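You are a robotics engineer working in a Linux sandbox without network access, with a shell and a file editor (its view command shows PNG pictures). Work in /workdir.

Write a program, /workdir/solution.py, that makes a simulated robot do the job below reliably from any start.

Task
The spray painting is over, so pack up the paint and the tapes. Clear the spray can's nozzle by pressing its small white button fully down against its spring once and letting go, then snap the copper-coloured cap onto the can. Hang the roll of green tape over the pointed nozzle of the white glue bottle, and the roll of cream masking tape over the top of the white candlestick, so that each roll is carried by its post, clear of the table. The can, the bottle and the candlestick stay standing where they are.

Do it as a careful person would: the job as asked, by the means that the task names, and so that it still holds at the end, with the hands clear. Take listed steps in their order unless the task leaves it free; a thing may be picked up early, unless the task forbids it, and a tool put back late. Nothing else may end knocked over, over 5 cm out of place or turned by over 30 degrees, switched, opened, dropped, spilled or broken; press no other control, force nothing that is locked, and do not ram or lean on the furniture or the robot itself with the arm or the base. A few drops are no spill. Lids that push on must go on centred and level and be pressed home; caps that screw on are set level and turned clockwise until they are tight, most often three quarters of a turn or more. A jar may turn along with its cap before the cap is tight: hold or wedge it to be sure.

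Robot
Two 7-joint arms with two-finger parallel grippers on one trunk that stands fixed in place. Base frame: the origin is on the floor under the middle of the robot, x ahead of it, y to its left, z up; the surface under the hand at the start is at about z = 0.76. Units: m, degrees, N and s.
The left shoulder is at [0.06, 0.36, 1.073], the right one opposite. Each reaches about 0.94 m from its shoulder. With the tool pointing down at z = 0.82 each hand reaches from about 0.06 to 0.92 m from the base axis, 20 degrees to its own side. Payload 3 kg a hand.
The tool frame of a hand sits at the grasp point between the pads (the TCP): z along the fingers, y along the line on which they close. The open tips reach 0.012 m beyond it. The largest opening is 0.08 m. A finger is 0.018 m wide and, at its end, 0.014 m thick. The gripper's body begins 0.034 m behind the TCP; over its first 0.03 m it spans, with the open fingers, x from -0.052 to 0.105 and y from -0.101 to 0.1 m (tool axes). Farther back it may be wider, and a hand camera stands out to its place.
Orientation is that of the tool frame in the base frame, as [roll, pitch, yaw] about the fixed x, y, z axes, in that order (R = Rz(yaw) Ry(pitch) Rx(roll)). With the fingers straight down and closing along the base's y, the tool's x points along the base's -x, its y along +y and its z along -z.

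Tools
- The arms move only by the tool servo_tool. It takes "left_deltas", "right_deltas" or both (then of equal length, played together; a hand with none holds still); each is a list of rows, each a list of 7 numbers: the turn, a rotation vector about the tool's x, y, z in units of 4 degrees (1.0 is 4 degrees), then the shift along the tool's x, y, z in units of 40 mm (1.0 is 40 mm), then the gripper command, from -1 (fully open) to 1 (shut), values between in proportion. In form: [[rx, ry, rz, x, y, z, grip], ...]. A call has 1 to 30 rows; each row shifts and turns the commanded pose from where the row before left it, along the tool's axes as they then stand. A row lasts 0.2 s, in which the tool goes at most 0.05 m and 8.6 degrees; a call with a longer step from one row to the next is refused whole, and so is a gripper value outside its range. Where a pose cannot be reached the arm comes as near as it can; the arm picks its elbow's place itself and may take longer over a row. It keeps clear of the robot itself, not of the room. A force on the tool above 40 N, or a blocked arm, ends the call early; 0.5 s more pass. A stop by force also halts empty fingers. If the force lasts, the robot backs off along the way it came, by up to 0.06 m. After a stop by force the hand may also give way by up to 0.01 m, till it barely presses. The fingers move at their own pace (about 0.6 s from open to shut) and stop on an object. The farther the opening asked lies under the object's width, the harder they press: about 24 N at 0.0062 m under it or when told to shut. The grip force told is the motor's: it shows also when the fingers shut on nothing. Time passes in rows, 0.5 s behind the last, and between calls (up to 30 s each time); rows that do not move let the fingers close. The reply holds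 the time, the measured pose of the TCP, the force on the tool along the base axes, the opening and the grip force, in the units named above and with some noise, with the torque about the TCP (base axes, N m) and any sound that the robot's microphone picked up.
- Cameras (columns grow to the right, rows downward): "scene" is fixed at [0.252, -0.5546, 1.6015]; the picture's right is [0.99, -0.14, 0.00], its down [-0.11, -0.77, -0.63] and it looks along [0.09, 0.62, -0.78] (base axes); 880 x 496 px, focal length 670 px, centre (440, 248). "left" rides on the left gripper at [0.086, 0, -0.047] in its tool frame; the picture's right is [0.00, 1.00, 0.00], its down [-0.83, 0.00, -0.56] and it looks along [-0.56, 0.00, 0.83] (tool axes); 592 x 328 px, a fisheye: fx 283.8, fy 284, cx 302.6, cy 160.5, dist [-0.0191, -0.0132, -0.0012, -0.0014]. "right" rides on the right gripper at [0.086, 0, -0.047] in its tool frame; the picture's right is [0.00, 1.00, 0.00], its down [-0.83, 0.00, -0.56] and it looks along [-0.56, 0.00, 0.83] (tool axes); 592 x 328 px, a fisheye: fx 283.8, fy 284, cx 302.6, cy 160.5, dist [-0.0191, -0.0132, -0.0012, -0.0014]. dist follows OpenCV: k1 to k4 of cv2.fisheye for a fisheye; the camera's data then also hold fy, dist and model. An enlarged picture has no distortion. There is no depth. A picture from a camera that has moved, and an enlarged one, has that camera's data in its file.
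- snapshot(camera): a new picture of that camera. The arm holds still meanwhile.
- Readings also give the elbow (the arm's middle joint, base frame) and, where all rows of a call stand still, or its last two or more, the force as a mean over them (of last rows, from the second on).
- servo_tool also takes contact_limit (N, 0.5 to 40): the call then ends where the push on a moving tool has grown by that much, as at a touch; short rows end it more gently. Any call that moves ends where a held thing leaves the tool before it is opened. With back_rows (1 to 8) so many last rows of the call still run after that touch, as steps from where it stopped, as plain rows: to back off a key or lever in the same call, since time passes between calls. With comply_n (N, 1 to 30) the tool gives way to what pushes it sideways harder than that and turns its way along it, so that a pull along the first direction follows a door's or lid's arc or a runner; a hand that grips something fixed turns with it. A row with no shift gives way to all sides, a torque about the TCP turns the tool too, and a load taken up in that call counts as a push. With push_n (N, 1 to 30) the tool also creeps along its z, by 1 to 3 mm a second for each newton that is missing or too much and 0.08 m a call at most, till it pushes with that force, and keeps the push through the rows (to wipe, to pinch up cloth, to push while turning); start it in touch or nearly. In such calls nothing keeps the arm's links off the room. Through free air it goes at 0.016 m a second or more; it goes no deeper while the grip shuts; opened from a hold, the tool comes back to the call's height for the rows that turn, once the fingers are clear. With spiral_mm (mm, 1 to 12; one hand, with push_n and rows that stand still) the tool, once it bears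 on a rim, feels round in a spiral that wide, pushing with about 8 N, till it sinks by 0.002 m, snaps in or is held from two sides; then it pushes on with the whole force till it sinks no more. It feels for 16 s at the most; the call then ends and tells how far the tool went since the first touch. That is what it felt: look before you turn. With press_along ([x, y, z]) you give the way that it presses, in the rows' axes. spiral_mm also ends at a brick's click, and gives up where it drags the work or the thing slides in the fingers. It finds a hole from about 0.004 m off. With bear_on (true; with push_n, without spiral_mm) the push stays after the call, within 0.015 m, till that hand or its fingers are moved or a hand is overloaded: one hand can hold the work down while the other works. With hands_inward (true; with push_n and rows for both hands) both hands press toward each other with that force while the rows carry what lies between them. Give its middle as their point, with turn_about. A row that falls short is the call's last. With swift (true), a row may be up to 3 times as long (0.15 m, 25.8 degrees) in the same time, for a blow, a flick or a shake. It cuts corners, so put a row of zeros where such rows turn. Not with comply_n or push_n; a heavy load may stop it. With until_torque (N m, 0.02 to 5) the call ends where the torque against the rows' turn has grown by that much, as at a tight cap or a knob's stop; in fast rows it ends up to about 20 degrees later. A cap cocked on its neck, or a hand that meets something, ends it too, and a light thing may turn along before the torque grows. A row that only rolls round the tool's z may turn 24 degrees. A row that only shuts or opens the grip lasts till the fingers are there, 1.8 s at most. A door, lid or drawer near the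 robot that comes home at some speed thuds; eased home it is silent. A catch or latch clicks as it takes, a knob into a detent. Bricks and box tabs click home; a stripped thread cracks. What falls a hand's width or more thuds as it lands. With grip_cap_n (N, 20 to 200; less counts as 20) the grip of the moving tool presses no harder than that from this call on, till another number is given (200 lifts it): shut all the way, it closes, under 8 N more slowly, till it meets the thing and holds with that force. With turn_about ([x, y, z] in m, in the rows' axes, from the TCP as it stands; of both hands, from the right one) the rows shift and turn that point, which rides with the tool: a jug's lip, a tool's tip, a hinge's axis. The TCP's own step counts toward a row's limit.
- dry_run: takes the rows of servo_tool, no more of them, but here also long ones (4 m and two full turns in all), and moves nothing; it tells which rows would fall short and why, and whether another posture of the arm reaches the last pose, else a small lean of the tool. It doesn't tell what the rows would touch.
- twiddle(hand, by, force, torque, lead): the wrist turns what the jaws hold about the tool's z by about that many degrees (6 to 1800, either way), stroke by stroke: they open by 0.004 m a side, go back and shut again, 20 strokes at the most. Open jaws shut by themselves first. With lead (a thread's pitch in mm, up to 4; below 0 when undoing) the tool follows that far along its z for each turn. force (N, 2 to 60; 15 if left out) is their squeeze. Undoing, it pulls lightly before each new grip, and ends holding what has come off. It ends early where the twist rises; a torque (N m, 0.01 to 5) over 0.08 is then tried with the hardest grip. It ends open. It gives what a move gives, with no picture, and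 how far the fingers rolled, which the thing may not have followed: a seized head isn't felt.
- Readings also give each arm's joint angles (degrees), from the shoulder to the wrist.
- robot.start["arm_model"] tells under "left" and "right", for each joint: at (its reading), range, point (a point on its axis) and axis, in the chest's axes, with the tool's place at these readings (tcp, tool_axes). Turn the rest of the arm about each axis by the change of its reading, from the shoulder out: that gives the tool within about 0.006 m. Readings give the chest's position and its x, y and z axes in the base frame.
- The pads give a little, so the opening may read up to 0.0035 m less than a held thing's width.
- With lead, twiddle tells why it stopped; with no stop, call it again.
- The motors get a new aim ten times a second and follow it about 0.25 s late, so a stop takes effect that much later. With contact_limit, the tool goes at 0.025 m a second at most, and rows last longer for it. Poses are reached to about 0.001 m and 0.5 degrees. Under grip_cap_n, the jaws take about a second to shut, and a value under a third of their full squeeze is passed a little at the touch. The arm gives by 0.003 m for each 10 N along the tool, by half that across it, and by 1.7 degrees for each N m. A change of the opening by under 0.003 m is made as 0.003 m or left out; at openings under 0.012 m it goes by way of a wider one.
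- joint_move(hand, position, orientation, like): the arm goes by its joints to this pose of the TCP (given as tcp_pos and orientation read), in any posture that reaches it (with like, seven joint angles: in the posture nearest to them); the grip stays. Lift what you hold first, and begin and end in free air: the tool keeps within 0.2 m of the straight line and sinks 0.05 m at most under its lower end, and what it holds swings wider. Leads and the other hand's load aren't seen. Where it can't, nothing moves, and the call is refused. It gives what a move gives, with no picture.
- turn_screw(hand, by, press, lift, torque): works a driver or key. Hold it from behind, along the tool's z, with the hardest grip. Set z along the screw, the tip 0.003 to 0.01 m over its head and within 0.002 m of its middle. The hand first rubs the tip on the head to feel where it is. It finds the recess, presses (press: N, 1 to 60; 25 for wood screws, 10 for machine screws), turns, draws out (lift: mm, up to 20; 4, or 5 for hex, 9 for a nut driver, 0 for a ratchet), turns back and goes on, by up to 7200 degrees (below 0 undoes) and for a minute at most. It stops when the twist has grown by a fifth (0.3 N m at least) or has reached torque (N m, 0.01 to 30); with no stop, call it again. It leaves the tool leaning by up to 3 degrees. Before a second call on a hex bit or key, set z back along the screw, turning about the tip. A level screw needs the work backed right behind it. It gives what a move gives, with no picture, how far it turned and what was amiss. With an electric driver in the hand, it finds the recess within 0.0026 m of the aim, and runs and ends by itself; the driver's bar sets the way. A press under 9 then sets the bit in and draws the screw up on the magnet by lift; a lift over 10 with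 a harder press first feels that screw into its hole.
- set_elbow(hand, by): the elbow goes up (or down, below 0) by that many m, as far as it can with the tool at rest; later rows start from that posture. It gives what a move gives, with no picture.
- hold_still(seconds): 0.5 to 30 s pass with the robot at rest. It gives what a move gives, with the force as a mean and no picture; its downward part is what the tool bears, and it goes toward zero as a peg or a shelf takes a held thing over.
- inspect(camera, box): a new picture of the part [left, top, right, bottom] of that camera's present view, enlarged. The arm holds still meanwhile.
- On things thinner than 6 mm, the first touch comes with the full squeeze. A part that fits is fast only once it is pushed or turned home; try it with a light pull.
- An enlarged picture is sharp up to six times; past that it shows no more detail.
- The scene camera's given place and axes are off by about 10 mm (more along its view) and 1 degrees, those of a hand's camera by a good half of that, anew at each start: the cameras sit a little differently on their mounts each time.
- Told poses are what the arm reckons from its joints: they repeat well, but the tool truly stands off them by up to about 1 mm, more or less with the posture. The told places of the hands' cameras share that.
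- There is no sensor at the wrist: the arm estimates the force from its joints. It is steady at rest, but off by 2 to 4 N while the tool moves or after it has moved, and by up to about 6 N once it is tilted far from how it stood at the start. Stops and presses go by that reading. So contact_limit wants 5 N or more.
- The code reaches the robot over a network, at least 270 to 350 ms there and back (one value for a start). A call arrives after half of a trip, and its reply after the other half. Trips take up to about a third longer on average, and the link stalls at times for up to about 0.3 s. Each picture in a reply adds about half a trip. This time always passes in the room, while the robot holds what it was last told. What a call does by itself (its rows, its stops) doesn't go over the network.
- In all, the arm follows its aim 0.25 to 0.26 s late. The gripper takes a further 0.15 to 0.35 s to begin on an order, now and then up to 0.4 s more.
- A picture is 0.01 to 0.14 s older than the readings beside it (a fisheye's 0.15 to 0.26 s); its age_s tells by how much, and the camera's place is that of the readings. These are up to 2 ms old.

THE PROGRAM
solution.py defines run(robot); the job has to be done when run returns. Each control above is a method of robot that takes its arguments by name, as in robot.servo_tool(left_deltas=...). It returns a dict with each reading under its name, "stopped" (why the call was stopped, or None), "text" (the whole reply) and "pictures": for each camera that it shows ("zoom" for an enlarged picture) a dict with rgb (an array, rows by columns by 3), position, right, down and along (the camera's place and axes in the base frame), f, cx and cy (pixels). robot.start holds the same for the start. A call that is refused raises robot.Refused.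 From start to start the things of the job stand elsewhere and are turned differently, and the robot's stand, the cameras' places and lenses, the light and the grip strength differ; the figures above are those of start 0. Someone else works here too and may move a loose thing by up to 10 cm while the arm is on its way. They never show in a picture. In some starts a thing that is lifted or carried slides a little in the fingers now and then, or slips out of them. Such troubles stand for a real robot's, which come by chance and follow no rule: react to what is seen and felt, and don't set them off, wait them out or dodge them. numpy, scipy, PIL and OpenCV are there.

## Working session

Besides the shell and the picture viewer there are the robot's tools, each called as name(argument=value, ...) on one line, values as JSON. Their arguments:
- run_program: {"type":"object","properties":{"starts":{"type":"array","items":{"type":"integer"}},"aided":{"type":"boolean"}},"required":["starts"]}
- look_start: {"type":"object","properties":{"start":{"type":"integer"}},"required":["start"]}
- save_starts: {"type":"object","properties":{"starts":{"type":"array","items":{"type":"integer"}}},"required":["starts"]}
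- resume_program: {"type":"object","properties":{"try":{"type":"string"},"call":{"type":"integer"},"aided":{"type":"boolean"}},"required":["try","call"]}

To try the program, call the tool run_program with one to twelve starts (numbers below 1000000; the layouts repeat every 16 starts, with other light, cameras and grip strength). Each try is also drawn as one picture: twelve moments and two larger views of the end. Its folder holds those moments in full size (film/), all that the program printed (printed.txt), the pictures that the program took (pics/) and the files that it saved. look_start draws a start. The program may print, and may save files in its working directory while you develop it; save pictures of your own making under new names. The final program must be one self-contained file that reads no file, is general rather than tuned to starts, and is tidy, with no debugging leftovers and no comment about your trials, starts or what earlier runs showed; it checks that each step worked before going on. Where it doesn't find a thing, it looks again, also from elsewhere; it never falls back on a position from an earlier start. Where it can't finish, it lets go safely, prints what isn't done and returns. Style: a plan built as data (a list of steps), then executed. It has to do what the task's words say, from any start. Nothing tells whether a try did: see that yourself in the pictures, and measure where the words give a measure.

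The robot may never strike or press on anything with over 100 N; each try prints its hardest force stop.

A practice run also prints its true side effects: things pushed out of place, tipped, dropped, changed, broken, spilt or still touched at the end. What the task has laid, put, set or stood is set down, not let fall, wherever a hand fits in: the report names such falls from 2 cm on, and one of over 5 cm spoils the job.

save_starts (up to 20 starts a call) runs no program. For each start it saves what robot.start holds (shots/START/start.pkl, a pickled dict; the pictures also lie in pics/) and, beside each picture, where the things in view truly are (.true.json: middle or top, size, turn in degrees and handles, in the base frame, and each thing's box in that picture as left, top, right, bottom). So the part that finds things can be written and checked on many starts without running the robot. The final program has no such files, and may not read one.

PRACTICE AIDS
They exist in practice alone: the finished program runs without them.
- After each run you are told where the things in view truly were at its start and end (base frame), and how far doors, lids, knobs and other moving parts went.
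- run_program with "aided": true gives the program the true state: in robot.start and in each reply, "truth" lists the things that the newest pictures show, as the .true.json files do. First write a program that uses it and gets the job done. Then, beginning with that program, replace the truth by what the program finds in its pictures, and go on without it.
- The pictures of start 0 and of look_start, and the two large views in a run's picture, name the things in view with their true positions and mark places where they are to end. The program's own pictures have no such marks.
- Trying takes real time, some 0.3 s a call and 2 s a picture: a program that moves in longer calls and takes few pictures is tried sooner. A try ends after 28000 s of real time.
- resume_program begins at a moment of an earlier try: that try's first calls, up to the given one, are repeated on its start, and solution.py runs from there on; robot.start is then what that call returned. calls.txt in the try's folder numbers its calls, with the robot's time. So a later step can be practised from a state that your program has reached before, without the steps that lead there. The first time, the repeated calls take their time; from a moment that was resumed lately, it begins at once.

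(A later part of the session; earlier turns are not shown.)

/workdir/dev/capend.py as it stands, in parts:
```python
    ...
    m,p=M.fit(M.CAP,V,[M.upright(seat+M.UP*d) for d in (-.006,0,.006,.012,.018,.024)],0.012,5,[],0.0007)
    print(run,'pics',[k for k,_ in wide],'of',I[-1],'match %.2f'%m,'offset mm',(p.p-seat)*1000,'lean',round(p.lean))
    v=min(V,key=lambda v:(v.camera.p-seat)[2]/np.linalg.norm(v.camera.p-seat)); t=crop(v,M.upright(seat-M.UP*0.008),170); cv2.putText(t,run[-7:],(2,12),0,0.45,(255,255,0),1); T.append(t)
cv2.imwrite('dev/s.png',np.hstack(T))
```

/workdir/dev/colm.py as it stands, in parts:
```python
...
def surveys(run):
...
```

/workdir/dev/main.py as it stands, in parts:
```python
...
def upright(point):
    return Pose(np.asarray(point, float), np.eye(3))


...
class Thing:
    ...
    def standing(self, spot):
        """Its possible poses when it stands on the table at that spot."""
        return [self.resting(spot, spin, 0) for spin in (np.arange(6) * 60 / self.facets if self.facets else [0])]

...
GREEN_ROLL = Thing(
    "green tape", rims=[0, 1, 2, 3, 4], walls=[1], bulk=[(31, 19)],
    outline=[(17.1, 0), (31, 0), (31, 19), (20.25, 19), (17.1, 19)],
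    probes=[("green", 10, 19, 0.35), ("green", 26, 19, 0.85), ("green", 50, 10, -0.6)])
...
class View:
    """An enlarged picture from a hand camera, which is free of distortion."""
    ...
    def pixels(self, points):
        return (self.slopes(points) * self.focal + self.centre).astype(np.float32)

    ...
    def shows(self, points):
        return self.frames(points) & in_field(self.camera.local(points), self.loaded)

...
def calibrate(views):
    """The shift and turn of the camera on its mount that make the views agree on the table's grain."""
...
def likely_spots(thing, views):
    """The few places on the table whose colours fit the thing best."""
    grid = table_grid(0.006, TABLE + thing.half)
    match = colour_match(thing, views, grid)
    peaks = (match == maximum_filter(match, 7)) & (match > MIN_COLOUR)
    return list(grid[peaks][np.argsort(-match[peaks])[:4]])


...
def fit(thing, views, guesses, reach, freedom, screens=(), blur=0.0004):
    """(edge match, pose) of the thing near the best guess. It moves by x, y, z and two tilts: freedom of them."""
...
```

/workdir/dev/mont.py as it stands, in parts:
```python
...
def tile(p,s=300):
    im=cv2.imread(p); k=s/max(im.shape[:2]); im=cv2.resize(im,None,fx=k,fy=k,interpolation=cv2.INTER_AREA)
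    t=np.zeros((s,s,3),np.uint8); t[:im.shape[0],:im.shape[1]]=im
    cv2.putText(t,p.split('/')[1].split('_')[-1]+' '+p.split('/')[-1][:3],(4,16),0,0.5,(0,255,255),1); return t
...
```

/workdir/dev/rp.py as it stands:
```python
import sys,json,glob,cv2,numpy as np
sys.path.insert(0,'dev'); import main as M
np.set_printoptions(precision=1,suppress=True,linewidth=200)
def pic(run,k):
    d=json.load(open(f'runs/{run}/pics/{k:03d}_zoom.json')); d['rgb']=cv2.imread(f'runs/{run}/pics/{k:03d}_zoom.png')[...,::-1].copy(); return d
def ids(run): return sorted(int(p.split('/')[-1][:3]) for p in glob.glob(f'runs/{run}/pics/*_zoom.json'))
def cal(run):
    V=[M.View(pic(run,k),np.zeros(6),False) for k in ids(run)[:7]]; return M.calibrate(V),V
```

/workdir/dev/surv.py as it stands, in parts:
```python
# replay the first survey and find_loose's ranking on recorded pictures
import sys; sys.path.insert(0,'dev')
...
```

run_program(starts=[64,65,66,67,68,69,70,71,72,73,74,75])

```text
start 64: the program ran to its end; ended at 294 s after 150 calls; force stops 0; side effects: none; picture: runs/017_start64/film.png
truly, at the start (base frame, m): spray button middle [0.442, -0.065, 0.934], slid to -0.0 (shut 0.0, open 0.003); copper spray can middle [0.442, -0.065, 0.842], turned -153.0 degrees; insulating tape middle [0.238, -0.181, 0.769], turned -76.0 degrees; glue bottle middle [0.48, -0.273, 0.847], turned -68.0 degrees; masking tape middle [0.355, 0.218, 0.772], turned 37.0 degrees; white candlestick middle [0.487, 0.112, 0.813], turned 58.0 degrees; glue stick middle [0.621, 0.152, 0.764], turned -95.0 degrees; glue stick middle [0.616, 0.185, 0.764], turned -85.0 degrees; glue stick middle [0.62, 0.129, 0.764], turned -94.0 degrees; glue stick middle [0.618, 0.107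, 0.764], turned -91.0 degrees; glue stick middle [0.617, 0.086, 0.764], turned -88.0 degrees; gem middle [0.632, 0.243, 0.767], turned -83.0 degrees; gem middle [0.633, 0.29, 0.767], turned -126.0 degrees; gem middle [0.676, 0.244, 0.767], turned -85.0 degrees; round mirror middle [0.56, -0.03, 0.761], turned -90.0 degrees; sponge middle [0.57, -0.41, 0.776]
truly, at the end (base frame, m): spray button middle [0.443, -0.065, 0.934], slid to -0.0 (shut 0.0, open 0.003); copper spray can middle [0.443, -0.065, 0.842], turned -152.0 degrees; insulating tape middle [0.48, -0.273, 0.89], turned -151.0 degrees; glue bottle middle [0.48, -0.273, 0.847], turned -68.0 degrees; masking tape middle [0.487, 0.111, 0.798], turned 53.0 degrees; white candlestick middle [0.487, 0.112, 0.813], turned 59.0 degrees; cake stand middle [0.564, 0.671, 0.875], turned -90.0 degrees; sponge middle [0.57, -0.41, 0.776]; bead trim middle [0.496, 0.553, 0.772]; spray can cap middle [0.443, -0.065, 0.935], turned -90.0 degrees; gem middle [0.629, 0.336, 0.767], turned -168.0 degrees
truly, parts that move: spray button slides from 0 (shut) to 3 (open) mm: -0 at the start, -0 to 3 on the way, -0 at the end
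All done.

start 65: the program ran to its end; ended at 322 s after 151 calls; force stops 0; side effects: none; picture: runs/017_start65/film.png
truly, at the start (base frame, m): spray button middle [0.484, -0.032, 0.934], slid to -0.0 (shut 0.0, open 0.003); copper spray can middle [0.484, -0.032, 0.842], turned 114.0 degrees; insulating tape middle [0.381, -0.085, 0.769], turned -73.0 degrees; glue bottle middle [0.579, -0.164, 0.847], turned -168.0 degrees; masking tape middle [0.304, 0.147, 0.772], turned 19.0 degrees; white candlestick middle [0.52, 0.1, 0.813], turned -90.0 degrees; gem middle [0.682, 0.243, 0.767], turned -83.0 degrees; glue stick middle [0.666, 0.185, 0.764], turned -85.0 degrees; gem middle [0.683, 0.29, 0.767], turned -126.0 degrees; glue stick middle [0.671, 0.152, 0.764], turned -95.0 degrees
truly, at the end (base frame, m): spray button middle [0.482, -0.032, 0.934], slid to -0.0 (shut 0.0, open 0.003); copper spray can middle [0.482, -0.032, 0.842], turned 114.0 degrees; insulating tape middle [0.579, -0.164, 0.89], turned -59.0 degrees; glue bottle middle [0.579, -0.164, 0.847], turned -168.0 degrees; masking tape middle [0.52, 0.1, 0.798], turned 49.0 degrees; white candlestick middle [0.52, 0.1, 0.813], turned -90.0 degrees; cake stand middle [0.614, 0.671, 0.875], turned -90.0 degrees; bead trim middle [0.546, 0.553, 0.772]; sponge middle [0.62, -0.41, 0.776]
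truly, parts that move: spray button slides from 0 (shut) to 3 (open) mm: -0 at the start, -0 to 3 on the way, -0 at the end
All done.

start 66: the program ran to its end; ended at 459 s after 217 calls; force stops 0; side effects: none; picture: runs/017_start66/film.png
truly, at the start (base frame, m): spray button middle [0.487, -0.054, 0.934], slid to -0.0 (shut 0.0, open 0.003); copper spray can middle [0.487, -0.054, 0.842], turned -161.0 degrees; insulating tape middle [0.346, -0.277, 0.769], turned -73.0 degrees; glue bottle middle [0.528, -0.187, 0.847], turned -56.0 degrees; masking tape middle [0.412, 0.102, 0.772], turned 78.0 degrees; white candlestick middle [0.524, 0.084, 0.813], turned -85.0 degrees; glue stick middle [0.666, 0.135, 0.764], turned -85.0 degrees; gem middle [0.682, 0.193, 0.767], turned -83.0 degrees; gem middle [0.683, 0.24, 0.767], turned -126.0 degrees; glue stick middle [0.671, 0.102, 0.764], turned -95.0 degrees; sponge middle [0.62, -0.46, 0.776]; glue stick middle [0.67, 0.08, 0.764], turned -93.0 degrees; gem middle [0.679, 0.287, 0.767], turned -168.0 degrees; glue stick middle [0.667, 0.057, 0.764], turned -91.0 degrees; gem tray middle [0.705, 0.24, 0.766], turned -90.0 degrees; gem middle [0.726, 0.194, 0.767], turned -85.0 degrees
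truly, at the end (base frame, m): spray button middle [0.486, -0.054, 0.934], slid to -0.0 (shut 0.0, open 0.003); copper spray can middle [0.486, -0.054, 0.842], turned -161.0 degrees; insulating tape middle [0.527, -0.187, 0.89], turned -122.0 degrees; glue bottle middle [0.528, -0.187, 0.847], turned -56.0 degrees; masking tape middle [0.524, 0.084, 0.798], turned 30.0 degrees; white candlestick middle [0.524, 0.083, 0.813], turned -85.0 degrees; cake stand middle [0.614, 0.621, 0.875], turned -90.0 degrees; bead trim middle [0.546, 0.504, 0.772]; sponge middle [0.62, -0.46, 0.776]; spray can cap middle [0.486, -0.054, 0.935], turned -90.0 degrees
truly, parts that move: spray button slides from 0 (shut) to 3 (open) mm: -0 at the start, -0 to 3 on the way, -0 at the end
hang the green tape on the glue bottle: the green tape is not between the fingers
hang the masking tape on the candlestick: the masking tape is no longer in the fingers
All done.

start 67: the program ran to its end; ended at 356 s after 184 calls; force stops 0; side effects: none; picture: runs/017_start67/film.png
truly, at the start (base frame, m): spray button middle [0.409, 0.042, 0.934], slid to -0.0 (shut 0.0, open 0.003); copper spray can middle [0.409, 0.042, 0.842], turned 162.0 degrees; insulating tape middle [0.311, -0.094, 0.769], turned -149.0 degrees; glue bottle middle [0.547, -0.183, 0.847], turned 16.0 degrees; masking tape middle [0.377, 0.292, 0.772], turned 135.0 degrees; white candlestick middle [0.47, 0.15, 0.813], turned -90.0 degrees; sponge middle [0.57, -0.36, 0.776]
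truly, at the end (base frame, m): spray button middle [0.407, 0.042, 0.934], slid to -0.0 (shut 0.0, open 0.003); copper spray can middle [0.407, 0.042, 0.842], turned 162.0 degrees; insulating tape middle [0.547, -0.183, 0.89], turned -160.0 degrees; glue bottle middle [0.547, -0.183, 0.847], turned 16.0 degrees; masking tape middle [0.47, 0.149, 0.798], turned 140.0 degrees; white candlestick middle [0.47, 0.15, 0.813], turned -90.0 degrees; sponge middle [0.57, -0.36, 0.776]; cake stand middle [0.564, 0.721, 0.875], turned -90.0 degrees; bead trim middle [0.496, 0.603, 0.772]; gem middle [0.629, 0.386, 0.767], turned -168.0 degrees; gem middle [0.633, 0.34, 0.767], turned -126.0 degrees
truly, parts that move: spray button slides from 0 (shut) to 3 (open) mm: -0 at the start, -0 to 3 on the way, -0 at the end
hang the masking tape on the candlestick: the masking tape is no longer in the fingers
All done.

start 68: the program ran to its end; ended at 318 s after 153 calls; force stops 0; side effects: none; picture: runs/017_start68/film.png
truly, at the start (base frame, m): spray button middle [0.544, -0.022, 0.934], slid to -0.0 (shut 0.0, open 0.003); copper spray can middle [0.544, -0.022, 0.842], turned 137.0 degrees; insulating tape middle [0.496, -0.208, 0.769], turned 67.0 degrees; glue bottle middle [0.621, -0.145, 0.847], turned 97.0 degrees; masking tape middle [0.489, 0.231, 0.772], turned 179.0 degrees; white candlestick middle [0.581, 0.099, 0.813], turned -97.0 degrees; spray can cap middle [0.4, -0.01, 0.777], turned -90.0 degrees; glue stick middle [0.716, 0.185, 0.764], turned -85.0 degrees; glue stick middle [0.721, 0.152, 0.764], turned -95.0 degrees; glue stick middle [0.72, 0.129, 0.764], turned -94.0 degrees; glue stick middle [0.718, 0.107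, 0.764], turned -91.0 degrees; glue stick middle [0.717, 0.086, 0.764], turned -88.0 degrees; gem middle [0.732, 0.243, 0.767], turned -83.0 degrees; round mirror middle [0.66, -0.03, 0.761], turned -90.0 degrees; gem middle [0.733, 0.29, 0.767], turned -126.0 degrees
truly, at the end (base frame, m): spray button middle [0.543, -0.022, 0.934], slid to -0.0 (shut 0.0, open 0.003); copper spray can middle [0.543, -0.022, 0.842], turned 137.0 degrees; insulating tape middle [0.622, -0.145, 0.89], turned 66.0 degrees; glue bottle middle [0.621, -0.145, 0.847], turned 97.0 degrees; masking tape middle [0.582, 0.098, 0.798], turned 179.0 degrees; white candlestick middle [0.582, 0.098, 0.813], turned -97.0 degrees; cake stand middle [0.664, 0.671, 0.875], turned -90.0 degrees; bead trim middle [0.596, 0.553, 0.772]; sponge middle [0.67, -0.41, 0.776]
truly, parts that move: spray button slides from 0 (shut) to 3 (open) mm: -0 at the start, -0 to 3 on the way, -0 at the end
All done.

start 69: the program ran to its end; ended at 300 s after 151 calls; force stops 0; side effects: none; picture: runs/017_start69/film.png
truly, at the start (base frame, m): spray button middle [0.432, -0.087, 0.934], slid to -0.0 (shut 0.0, open 0.003); copper spray can middle [0.432, -0.087, 0.842], turned 94.0 degrees; insulating tape middle [0.375, -0.23, 0.769], turned 156.0 degrees; glue bottle middle [0.549, -0.303, 0.847], turned -73.0 degrees; masking tape middle [0.33, 0.15, 0.772], turned -90.0 degrees; white candlestick middle [0.47, 0.1, 0.813], turned -90.0 degrees; glue stick middle [0.62, 0.129, 0.764], turned -94.0 degrees; glue stick middle [0.618, 0.107, 0.764], turned -91.0 degrees; glue stick middle [0.617, 0.086, 0.764], turned -88.0 degrees; glue stick middle [0.621, 0.152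, 0.764], turned -95.0 degrees; glue stick middle [0.616, 0.185, 0.764], turned -85.0 degrees; sponge middle [0.57, -0.41, 0.776]; gem middle [0.632, 0.243, 0.767], turned -83.0 degrees; glass candlestick middle [0.8, 0.18, 0.813], turned -90.0 degrees; gem middle [0.676, 0.244, 0.767], turned -85.0 degrees; gem middle [0.633, 0.29, 0.767], turned -126.0 degrees
truly, at the end (base frame, m): spray button middle [0.432, -0.087, 0.934], slid to -0.0 (shut 0.0, open 0.003); copper spray can middle [0.432, -0.087, 0.842], turned 95.0 degrees; insulating tape middle [0.55, -0.303, 0.89], turned 142.0 degrees; glue bottle middle [0.549, -0.303, 0.847], turned -73.0 degrees; masking tape middle [0.47, 0.099, 0.798], turned -91.0 degrees; white candlestick middle [0.47, 0.1, 0.813], turned -90.0 degrees; cake stand middle [0.564, 0.671, 0.875], turned -90.0 degrees; sponge middle [0.57, -0.41, 0.776]; bead trim middle [0.496, 0.553, 0.772]; spray can cap middle [0.432, -0.087, 0.935], turned -90.0 degrees; gem middle [0.629, 0.336, 0.767], turned -168.0 degrees
truly, parts that move: spray button slides from 0 (shut) to 3 (open) mm: -0 at the start, -0 to 3 on the way, -0 at the end
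All done.

start 70: the program ran to its end; ended at 291 s after 152 calls; force stops 0; side effects: none; picture: runs/017_start70/film.png
truly, at the start (base frame, m): spray button middle [0.457, -0.052, 0.934], slid to -0.0 (shut 0.0, open 0.003); copper spray can middle [0.457, -0.052, 0.842], turned -24.0 degrees; insulating tape middle [0.336, -0.105, 0.769], turned 65.0 degrees; glue bottle middle [0.556, -0.096, 0.847], turned -32.0 degrees; masking tape middle [0.347, 0.255, 0.772], turned -61.0 degrees; white candlestick middle [0.546, 0.16, 0.813], turned 103.0 degrees; gem middle [0.682, 0.293, 0.767], turned -83.0 degrees; gem middle [0.683, 0.34, 0.767], turned -126.0 degrees; glue stick middle [0.666, 0.235, 0.764], turned -85.0 degrees; gem middle [0.679, 0.386, 0.767], turned -168.0 degrees; gem middle [0.726, 0.294, 0.767], turned -85.0 degrees; gem tray middle [0.705, 0.34, 0.766], turned -90.0 degrees; gem middle [0.731, 0.338, 0.767], turned -125.0 degrees; glue stick middle [0.671, 0.202, 0.764], turned -95.0 degrees; gem middle [0.727, 0.386, 0.767], turned -168.0 degrees; sponge middle [0.62, -0.36, 0.776]
truly, at the end (base frame, m): spray button middle [0.457, -0.052, 0.934], slid to -0.0 (shut 0.0, open 0.003); copper spray can middle [0.457, -0.052, 0.842], turned -24.0 degrees; insulating tape middle [0.556, -0.096, 0.89], turned 65.0 degrees; glue bottle middle [0.556, -0.096, 0.847], turned -32.0 degrees; masking tape middle [0.546, 0.16, 0.798], turned -46.0 degrees; white candlestick middle [0.546, 0.16, 0.813], turned 103.0 degrees; sponge middle [0.62, -0.36, 0.776]; cake stand middle [0.614, 0.721, 0.875], turned -90.0 degrees; bead trim middle [0.546, 0.603, 0.772]; spray can cap middle [0.457, -0.052, 0.935],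 turned -45.0 degrees
truly, parts that move: spray button slides from 0 (shut) to 3 (open) mm: -0 at the start, -0 to 3 on the way, -0 at the end
All done.

start 71: the program ran to its end; ended at 371 s after 185 calls; force stops 0; side effects: none; picture: runs/017_start71/film.png
truly, at the start (base frame, m): spray button middle [0.46, -0.159, 0.934], slid to -0.0 (shut 0.0, open 0.003); copper spray can middle [0.46, -0.159, 0.842], turned 129.0 degrees; insulating tape middle [0.28, -0.215, 0.769], turned 81.0 degrees; glue bottle middle [0.528, -0.339, 0.847], turned -87.0 degrees; masking tape middle [0.282, 0.085, 0.772], turned -86.0 degrees; white candlestick middle [0.537, 0.062, 0.813], turned -65.0 degrees; spray can cap middle [0.35, -0.06, 0.777], turned -90.0 degrees
truly, at the end (base frame, m): spray button middle [0.458, -0.159, 0.934], slid to -0.0 (shut 0.0, open 0.003); copper spray can middle [0.458, -0.159, 0.842], turned 129.0 degrees; insulating tape middle [0.528, -0.339, 0.89], turned 54.0 degrees; glue bottle middle [0.528, -0.339, 0.847], turned -87.0 degrees; masking tape middle [0.537, 0.062, 0.798], turned -58.0 degrees; white candlestick middle [0.537, 0.062, 0.813], turned -65.0 degrees; spray can cap middle [0.458, -0.159, 0.935], turned -90.0 degrees; cake stand middle [0.614, 0.621, 0.875], turned -90.0 degrees; bead trim middle [0.546, 0.504, 0.772]; sponge middle [0.62, -0.46, 0.776]
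truly, parts that move: spray button slides from 0 (shut) to 3 (open) mm: -0 at the start, -0 to 3 on the way, -0 at the end
hang the masking tape on the candlestick: the masking tape is no longer in the fingers
All done.

start 72: the program ran to its end; ended at 307 s after 152 calls; force stops 0; side effects: none; picture: runs/017_start72/film.png
truly, at the start (base frame, m): spray button middle [0.452, 0.045, 0.934], slid to -0.0 (shut 0.0, open 0.003); copper spray can middle [0.452, 0.045, 0.842], turned 151.0 degrees; insulating tape middle [0.358, -0.139, 0.769], turned 120.0 degrees; glue bottle middle [0.549, -0.084, 0.847], turned 137.0 degrees; masking tape middle [0.395, 0.306, 0.772], turned -20.0 degrees; white candlestick middle [0.52, 0.15, 0.813], turned -90.0 degrees; sponge middle [0.62, -0.36, 0.776]; round mirror middle [0.61, 0.02, 0.761], turned -90.0 degrees; spray can cap middle [0.35, 0.04, 0.777], turned -90.0 degrees
truly, at the end (base frame, m): spray button middle [0.452, 0.045, 0.934], slid to -0.0 (shut 0.0, open 0.003); copper spray can middle [0.452, 0.045, 0.842], turned 152.0 degrees; insulating tape middle [0.549, -0.084, 0.89], turned 106.0 degrees; glue bottle middle [0.549, -0.084, 0.847], turned 137.0 degrees; masking tape middle [0.52, 0.15, 0.798], turned -20.0 degrees; white candlestick middle [0.52, 0.15, 0.813], turned -90.0 degrees; sponge middle [0.62, -0.36, 0.776]; cake stand middle [0.614, 0.721, 0.875], turned -90.0 degrees; bead trim middle [0.546, 0.603, 0.772]
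truly, parts that move: spray button slides from 0 (shut) to 3 (open) mm: -0 at the start, -0 to 3 on the way, -0 at the end
All done.

start 73: the program ran to its end; ended at 308 s after 153 calls; force stops 0; side effects: none; picture: runs/017_start73/film.png
truly, at the start (base frame, m): spray button middle [0.439, 0.017, 0.934], slid to -0.0 (shut 0.0, open 0.003); copper spray can middle [0.439, 0.017, 0.842], turned 113.0 degrees; insulating tape middle [0.346, -0.075, 0.769], turned -100.0 degrees; glue bottle middle [0.565, -0.12, 0.847], turned -89.0 degrees; masking tape middle [0.307, 0.289, 0.772], turned 77.0 degrees; white candlestick middle [0.536, 0.162, 0.813], turned -89.0 degrees; glue stick middle [0.666, 0.235, 0.764], turned -85.0 degrees; glue stick middle [0.671, 0.202, 0.764], turned -95.0 degrees; gem middle [0.682, 0.293, 0.767], turned -83.0 degrees; glue stick middle [0.67, 0.179, 0.764], turned -94.0 degrees; glue stick middle [0.668, 0.157, 0.764], turned -91.0 degrees; gem middle [0.683, 0.34, 0.767], turned -126.0 degrees; glue stick middle [0.667, 0.136, 0.764], turned -88.0 degrees; round mirror middle [0.61, 0.02, 0.761], turned -90.0 degrees; gem middle [0.726, 0.294, 0.767], turned -85.0 degrees; gem middle [0.679, 0.386, 0.767], turned -168.0 degrees
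truly, at the end (base frame, m): spray button middle [0.439, 0.017, 0.934], slid to -0.0 (shut 0.0, open 0.003); copper spray can middle [0.439, 0.017, 0.842], turned 113.0 degrees; insulating tape middle [0.565, -0.12, 0.89], turned -100.0 degrees; glue bottle middle [0.565, -0.12, 0.847], turned -89.0 degrees; masking tape middle [0.536, 0.162, 0.798], turned 107.0 degrees; white candlestick middle [0.536, 0.162, 0.813], turned -89.0 degrees; cake stand middle [0.614, 0.721, 0.875], turned -90.0 degrees; sponge middle [0.62, -0.36, 0.776]; bead trim middle [0.546, 0.603, 0.772]
truly, parts that move: spray button slides from 0 (shut) to 3 (open) mm: -0 at the start, -0 to 3 on the way, -0 at the end
All done.

start 74: the program ran to its end; ended at 309 s after 151 calls; force stops 0; side effects: none; picture: runs/017_start74/film.png
truly, at the start (base frame, m): spray button middle [0.548, -0.072, 0.934], slid to -0.0 (shut 0.0, open 0.003); copper spray can middle [0.548, -0.072, 0.842], turned 21.0 degrees; insulating tape middle [0.329, -0.238, 0.769], turned 159.0 degrees; glue bottle middle [0.606, -0.26, 0.847], turned -10.0 degrees; masking tape middle [0.442, 0.13, 0.772], turned -32.0 degrees; white candlestick middle [0.57, 0.1, 0.813], turned -90.0 degrees; sponge middle [0.67, -0.41, 0.776]
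truly, at the end (base frame, m): spray button middle [0.547, -0.073, 0.934], slid to -0.0 (shut 0.0, open 0.003); copper spray can middle [0.547, -0.073, 0.842], turned 21.0 degrees; insulating tape middle [0.606, -0.26, 0.89], turned 130.0 degrees; glue bottle middle [0.606, -0.26, 0.847], turned -10.0 degrees; masking tape middle [0.57, 0.1, 0.798], turned -46.0 degrees; white candlestick middle [0.57, 0.1, 0.813], turned -90.0 degrees; cake stand middle [0.664, 0.671, 0.875], turned -90.0 degrees; bead trim middle [0.596, 0.553, 0.772]; spray can cap middle [0.547, -0.073, 0.935], turned -90.0 degrees; sponge middle [0.67, -0.41, 0.776]
truly, parts that move: spray button slides from 0 (shut) to 3 (open) mm: -0 at the start, -0 to 3 on the way, -0 at the end
All done.

start 75: the program ran to its end; ended at 423 s after 218 calls; force stops 0; side effects: none; picture: runs/017_start75/film.png
truly, at the start (base frame, m): spray button middle [0.38, -0.001, 0.934], slid to -0.0 (shut 0.0, open 0.003); copper spray can middle [0.38, -0.001, 0.842], turned -122.0 degrees; insulating tape middle [0.339, -0.115, 0.769], turned -143.0 degrees; glue bottle middle [0.523, -0.17, 0.847], turned 10.0 degrees; masking tape middle [0.323, 0.26, 0.772], turned 159.0 degrees; white candlestick middle [0.494, 0.122, 0.813], turned -75.0 degrees; gem middle [0.633, 0.29, 0.767], turned -126.0 degrees; gem middle [0.629, 0.336, 0.767], turned -168.0 degrees; gem middle [0.676, 0.336, 0.767], turned -168.0 degrees; gem middle [0.681, 0.288, 0.767], turned -125.0 degrees; gem tray middle [0.655, 0.29, 0.766], turned -90.0 degrees; gem middle [0.632, 0.243, 0.767], turned -83.0 degrees; gem middle [0.676, 0.244, 0.767], turned -85.0 degrees; glue stick cup middle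 [0.785, 0.305, 0.79], turned -90.0 degrees; glue stick middle [0.616, 0.185, 0.764], turned -85.0 degrees; glue stick middle [0.621, 0.152, 0.764], turned -95.0 degrees
truly, at the end (base frame, m): copper spray can middle [0.377, 0.0, 0.842], turned -122.0 degrees; insulating tape middle [0.523, -0.17, 0.89], turned -179.0 degrees; glue bottle middle [0.523, -0.17, 0.847], turned 10.0 degrees; masking tape middle [0.494, 0.121, 0.798], turned 180.0 degrees; white candlestick middle [0.494, 0.123, 0.813], turned -75.0 degrees; cake stand middle [0.564, 0.671, 0.875], turned -90.0 degrees; sponge middle [0.57, -0.41, 0.776]; bead trim middle [0.496, 0.553, 0.772]; gem middle [0.629, 0.336, 0.767], turned -168.0 degrees
truly, parts that move: spray button slides from 0 (shut) to 3 (open) mm: -0 at the start, -0 to 3 on the way, -0 at the end
hang the masking tape on the candlestick: the masking tape is no longer in the fingers
hang the masking tape on the candlestick: the masking tape is no longer in the fingers
All done.
```

```bash
cd /workdir; python3 - <<'E'
import sys; sys.path.insert(0,'/workdir/dev')
from colm import *; from capfeat import crop; import mont
T=[]
for run,x,y in (('017_start65',.482,-.032),('017_start67',.407,.042),('017_start68',.543,-.022),('017_start72',.452,.045),('017_start73',.439,.017),('017_start75',.377,0)):
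    seat=np.array([x,y,0.935]); V=[M.View(p,np.zeros(6),False) for p in surveys(run)['left']]; M.calibrate(V); V=[v for v in V if v.shows(seat[None])[0]]
    m,p=M.fit(M.CAP,V,[M.upright(seat+M.UP*d) for d in (-.006,0,.006,.012,.018,.024)],0.012,5,[],0.0007)
    print(run,'match %.2f'%m,'offset mm',(p.p-seat)*1000,'lean',round(p.lean))
    v=max(V,key=lambda v:np.linalg.norm(v.camera.p-seat)); c=v.pixels((seat-M.UP*0.02)[None,None])[0,0]; r=0.07*v.focal/np.linalg.norm(seat-v.camera.p); s=210
    t=cv2.warpAffine(v.rgb,np.array([[s/2/r,0,s/2-c[0]*s/2/r],[0,s/2/r,s/2-c[1]*s/2/r]]),(s,s))[...,::-1].copy(); cv2.putText(t,run[-7:],(2,12),0,0.45,(255,255,0),1); T.append(t)
I=ids('017_start66'); B=[mont.tile(f'runs/017_start66/pics/{i:03d}_zoom.png',210) for i in I[20:26]]
cv2.imwrite('dev/s.png',np.vstack([np.hstack(T),np.hstack(B)]))
run='017_start66'; e,V=cal(run)
for name,ks in (('first survey',I[:7]),('second survey',I[23:30])):
    W=[M.View(pic(run,k),e,False) for k in ks]; m,p=M.fit(M.GREEN_ROLL,W,[q for s in M.likely_spots(M.GREEN_ROLL,W) for q in M.GREEN_ROLL.standing(s)],0.016,2,blur=0.0008); print(name,round(m,2),p.p*1000)
E
```

```text
017_start65 match 0.46 offset mm [ 0.5 -0.6  0.8] lean 1
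017_start67 match 0.45 offset mm [0.1 0.2 0. ] lean 1
017_start68 match 0.44 offset mm [ 1.1 -1.4  0.1] lean 1
017_start72 match 0.43 offset mm [ 1.3  0.4 -0.9] lean 2
017_start73 match 0.41 offset mm [-1.4 -0.9  0.8] lean 4
017_start75 match 0.51 offset mm [0.8 0.4 0.2] lean 0
first survey 0.62 [ 346.  -274.9  769.5]
second survey 0.59 [ 283.5 -341.2  769.5]
```

View /workdir/dev/s.png

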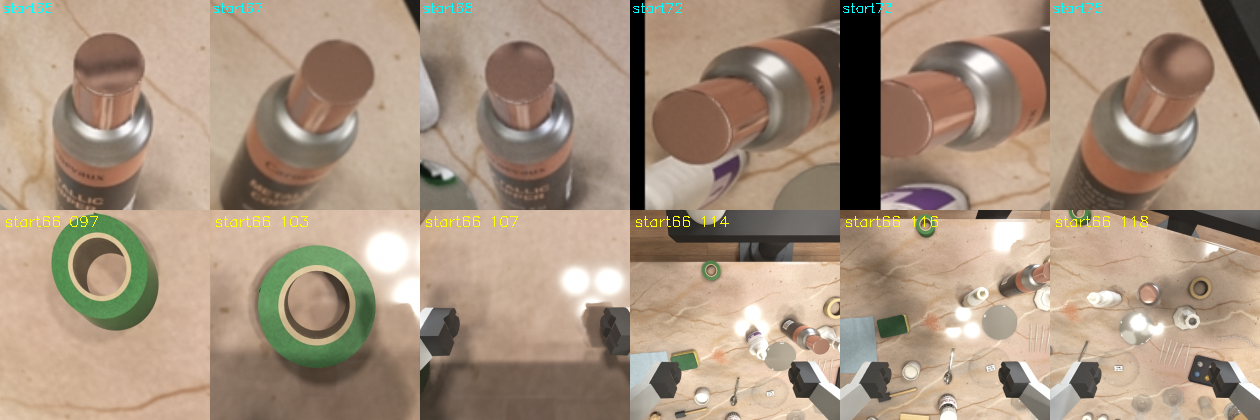

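View /workdir/runs/017_start75/film.png

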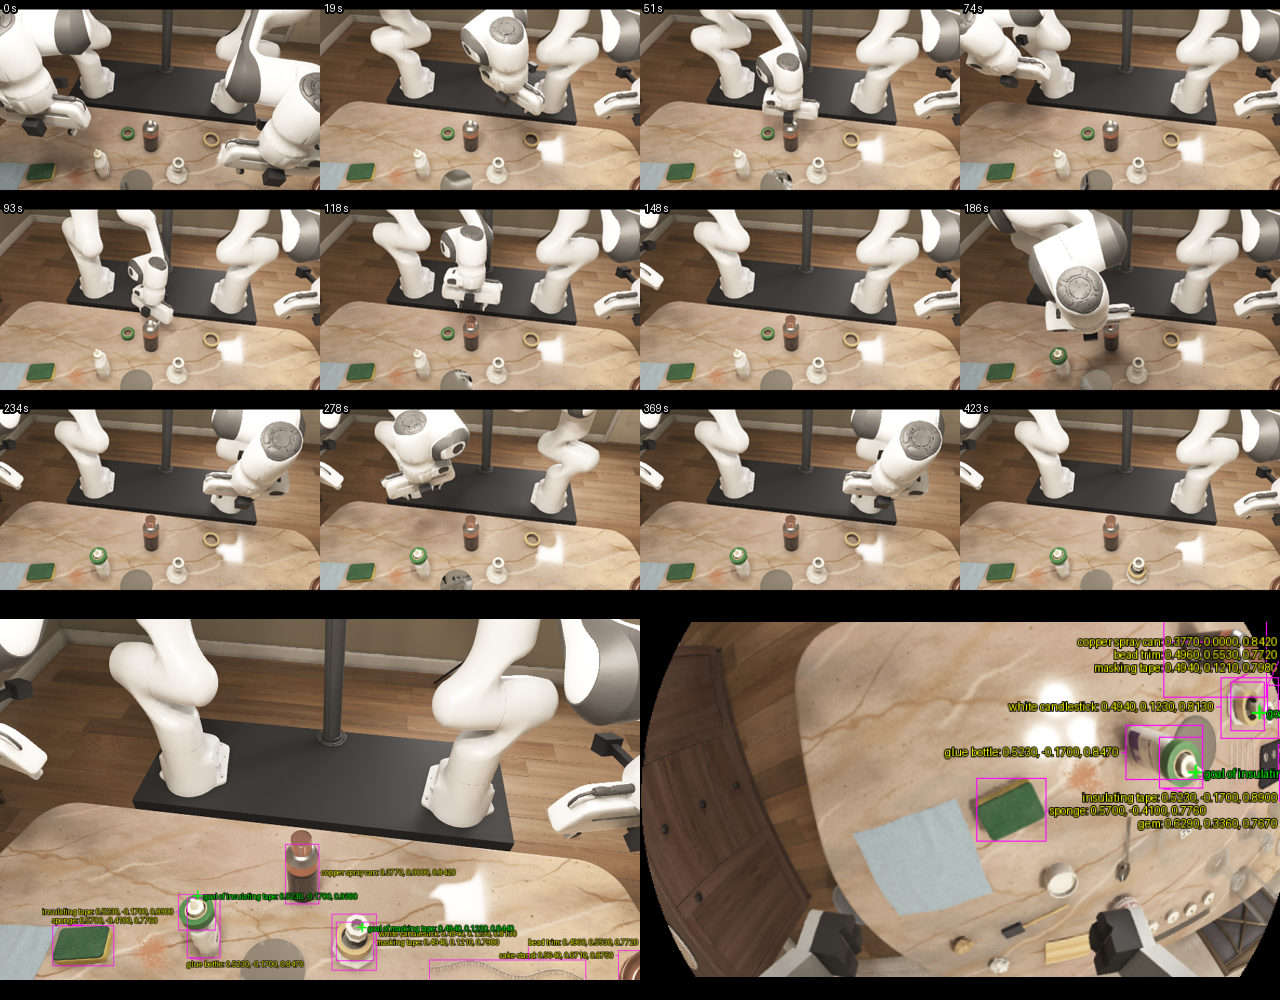

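```bash
cd /workdir && cmp solution.py dev/main_v6.py && echo same && python3 -m py_compile solution.py && echo compiles && wc -l solution.py && ls runs | tail -3 && ls runs/017* | head -30 && grep -nE "open\(|pickle|truth|imwrite|\.save\(" solution.py
```

```text
same
compiles
1213 solution.py
017_start73
017_start74
017_start75
runs/017_start64:
calls.txt
film
film.png
pics
printed.txt
solution.py

runs/017_start65:
calls.txt
film
film.png
pics
printed.txt
solution.py

runs/017_start66:
calls.txt
film
film.png
pics
printed.txt
solution.py

runs/017_start67:
calls.txt
film
film.png
pics
printed.txt
```

```bash
cd /workdir && for d in runs/017_start*; do cmp -s solution.py $d/solution.py && echo "$d same; last: $(tail -n1 $d/printed.txt)"; done; grep -l "Not done" runs/017_start*/printed.txt
```

```text
runs/017_start64 same; last: All done.
runs/017_start65 same; last: All done.
runs/017_start66 same; last: All done.
runs/017_start67 same; last: All done.
runs/017_start68 same; last: All done.
runs/017_start69 same; last: All done.
runs/017_start70 same; last: All done.
runs/017_start71 same; last: All done.
runs/017_start72 same; last: All done.
runs/017_start73 same; last: All done.
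runs/017_start74 same; last: All done.
runs/017_start75 same; last: All done.
```

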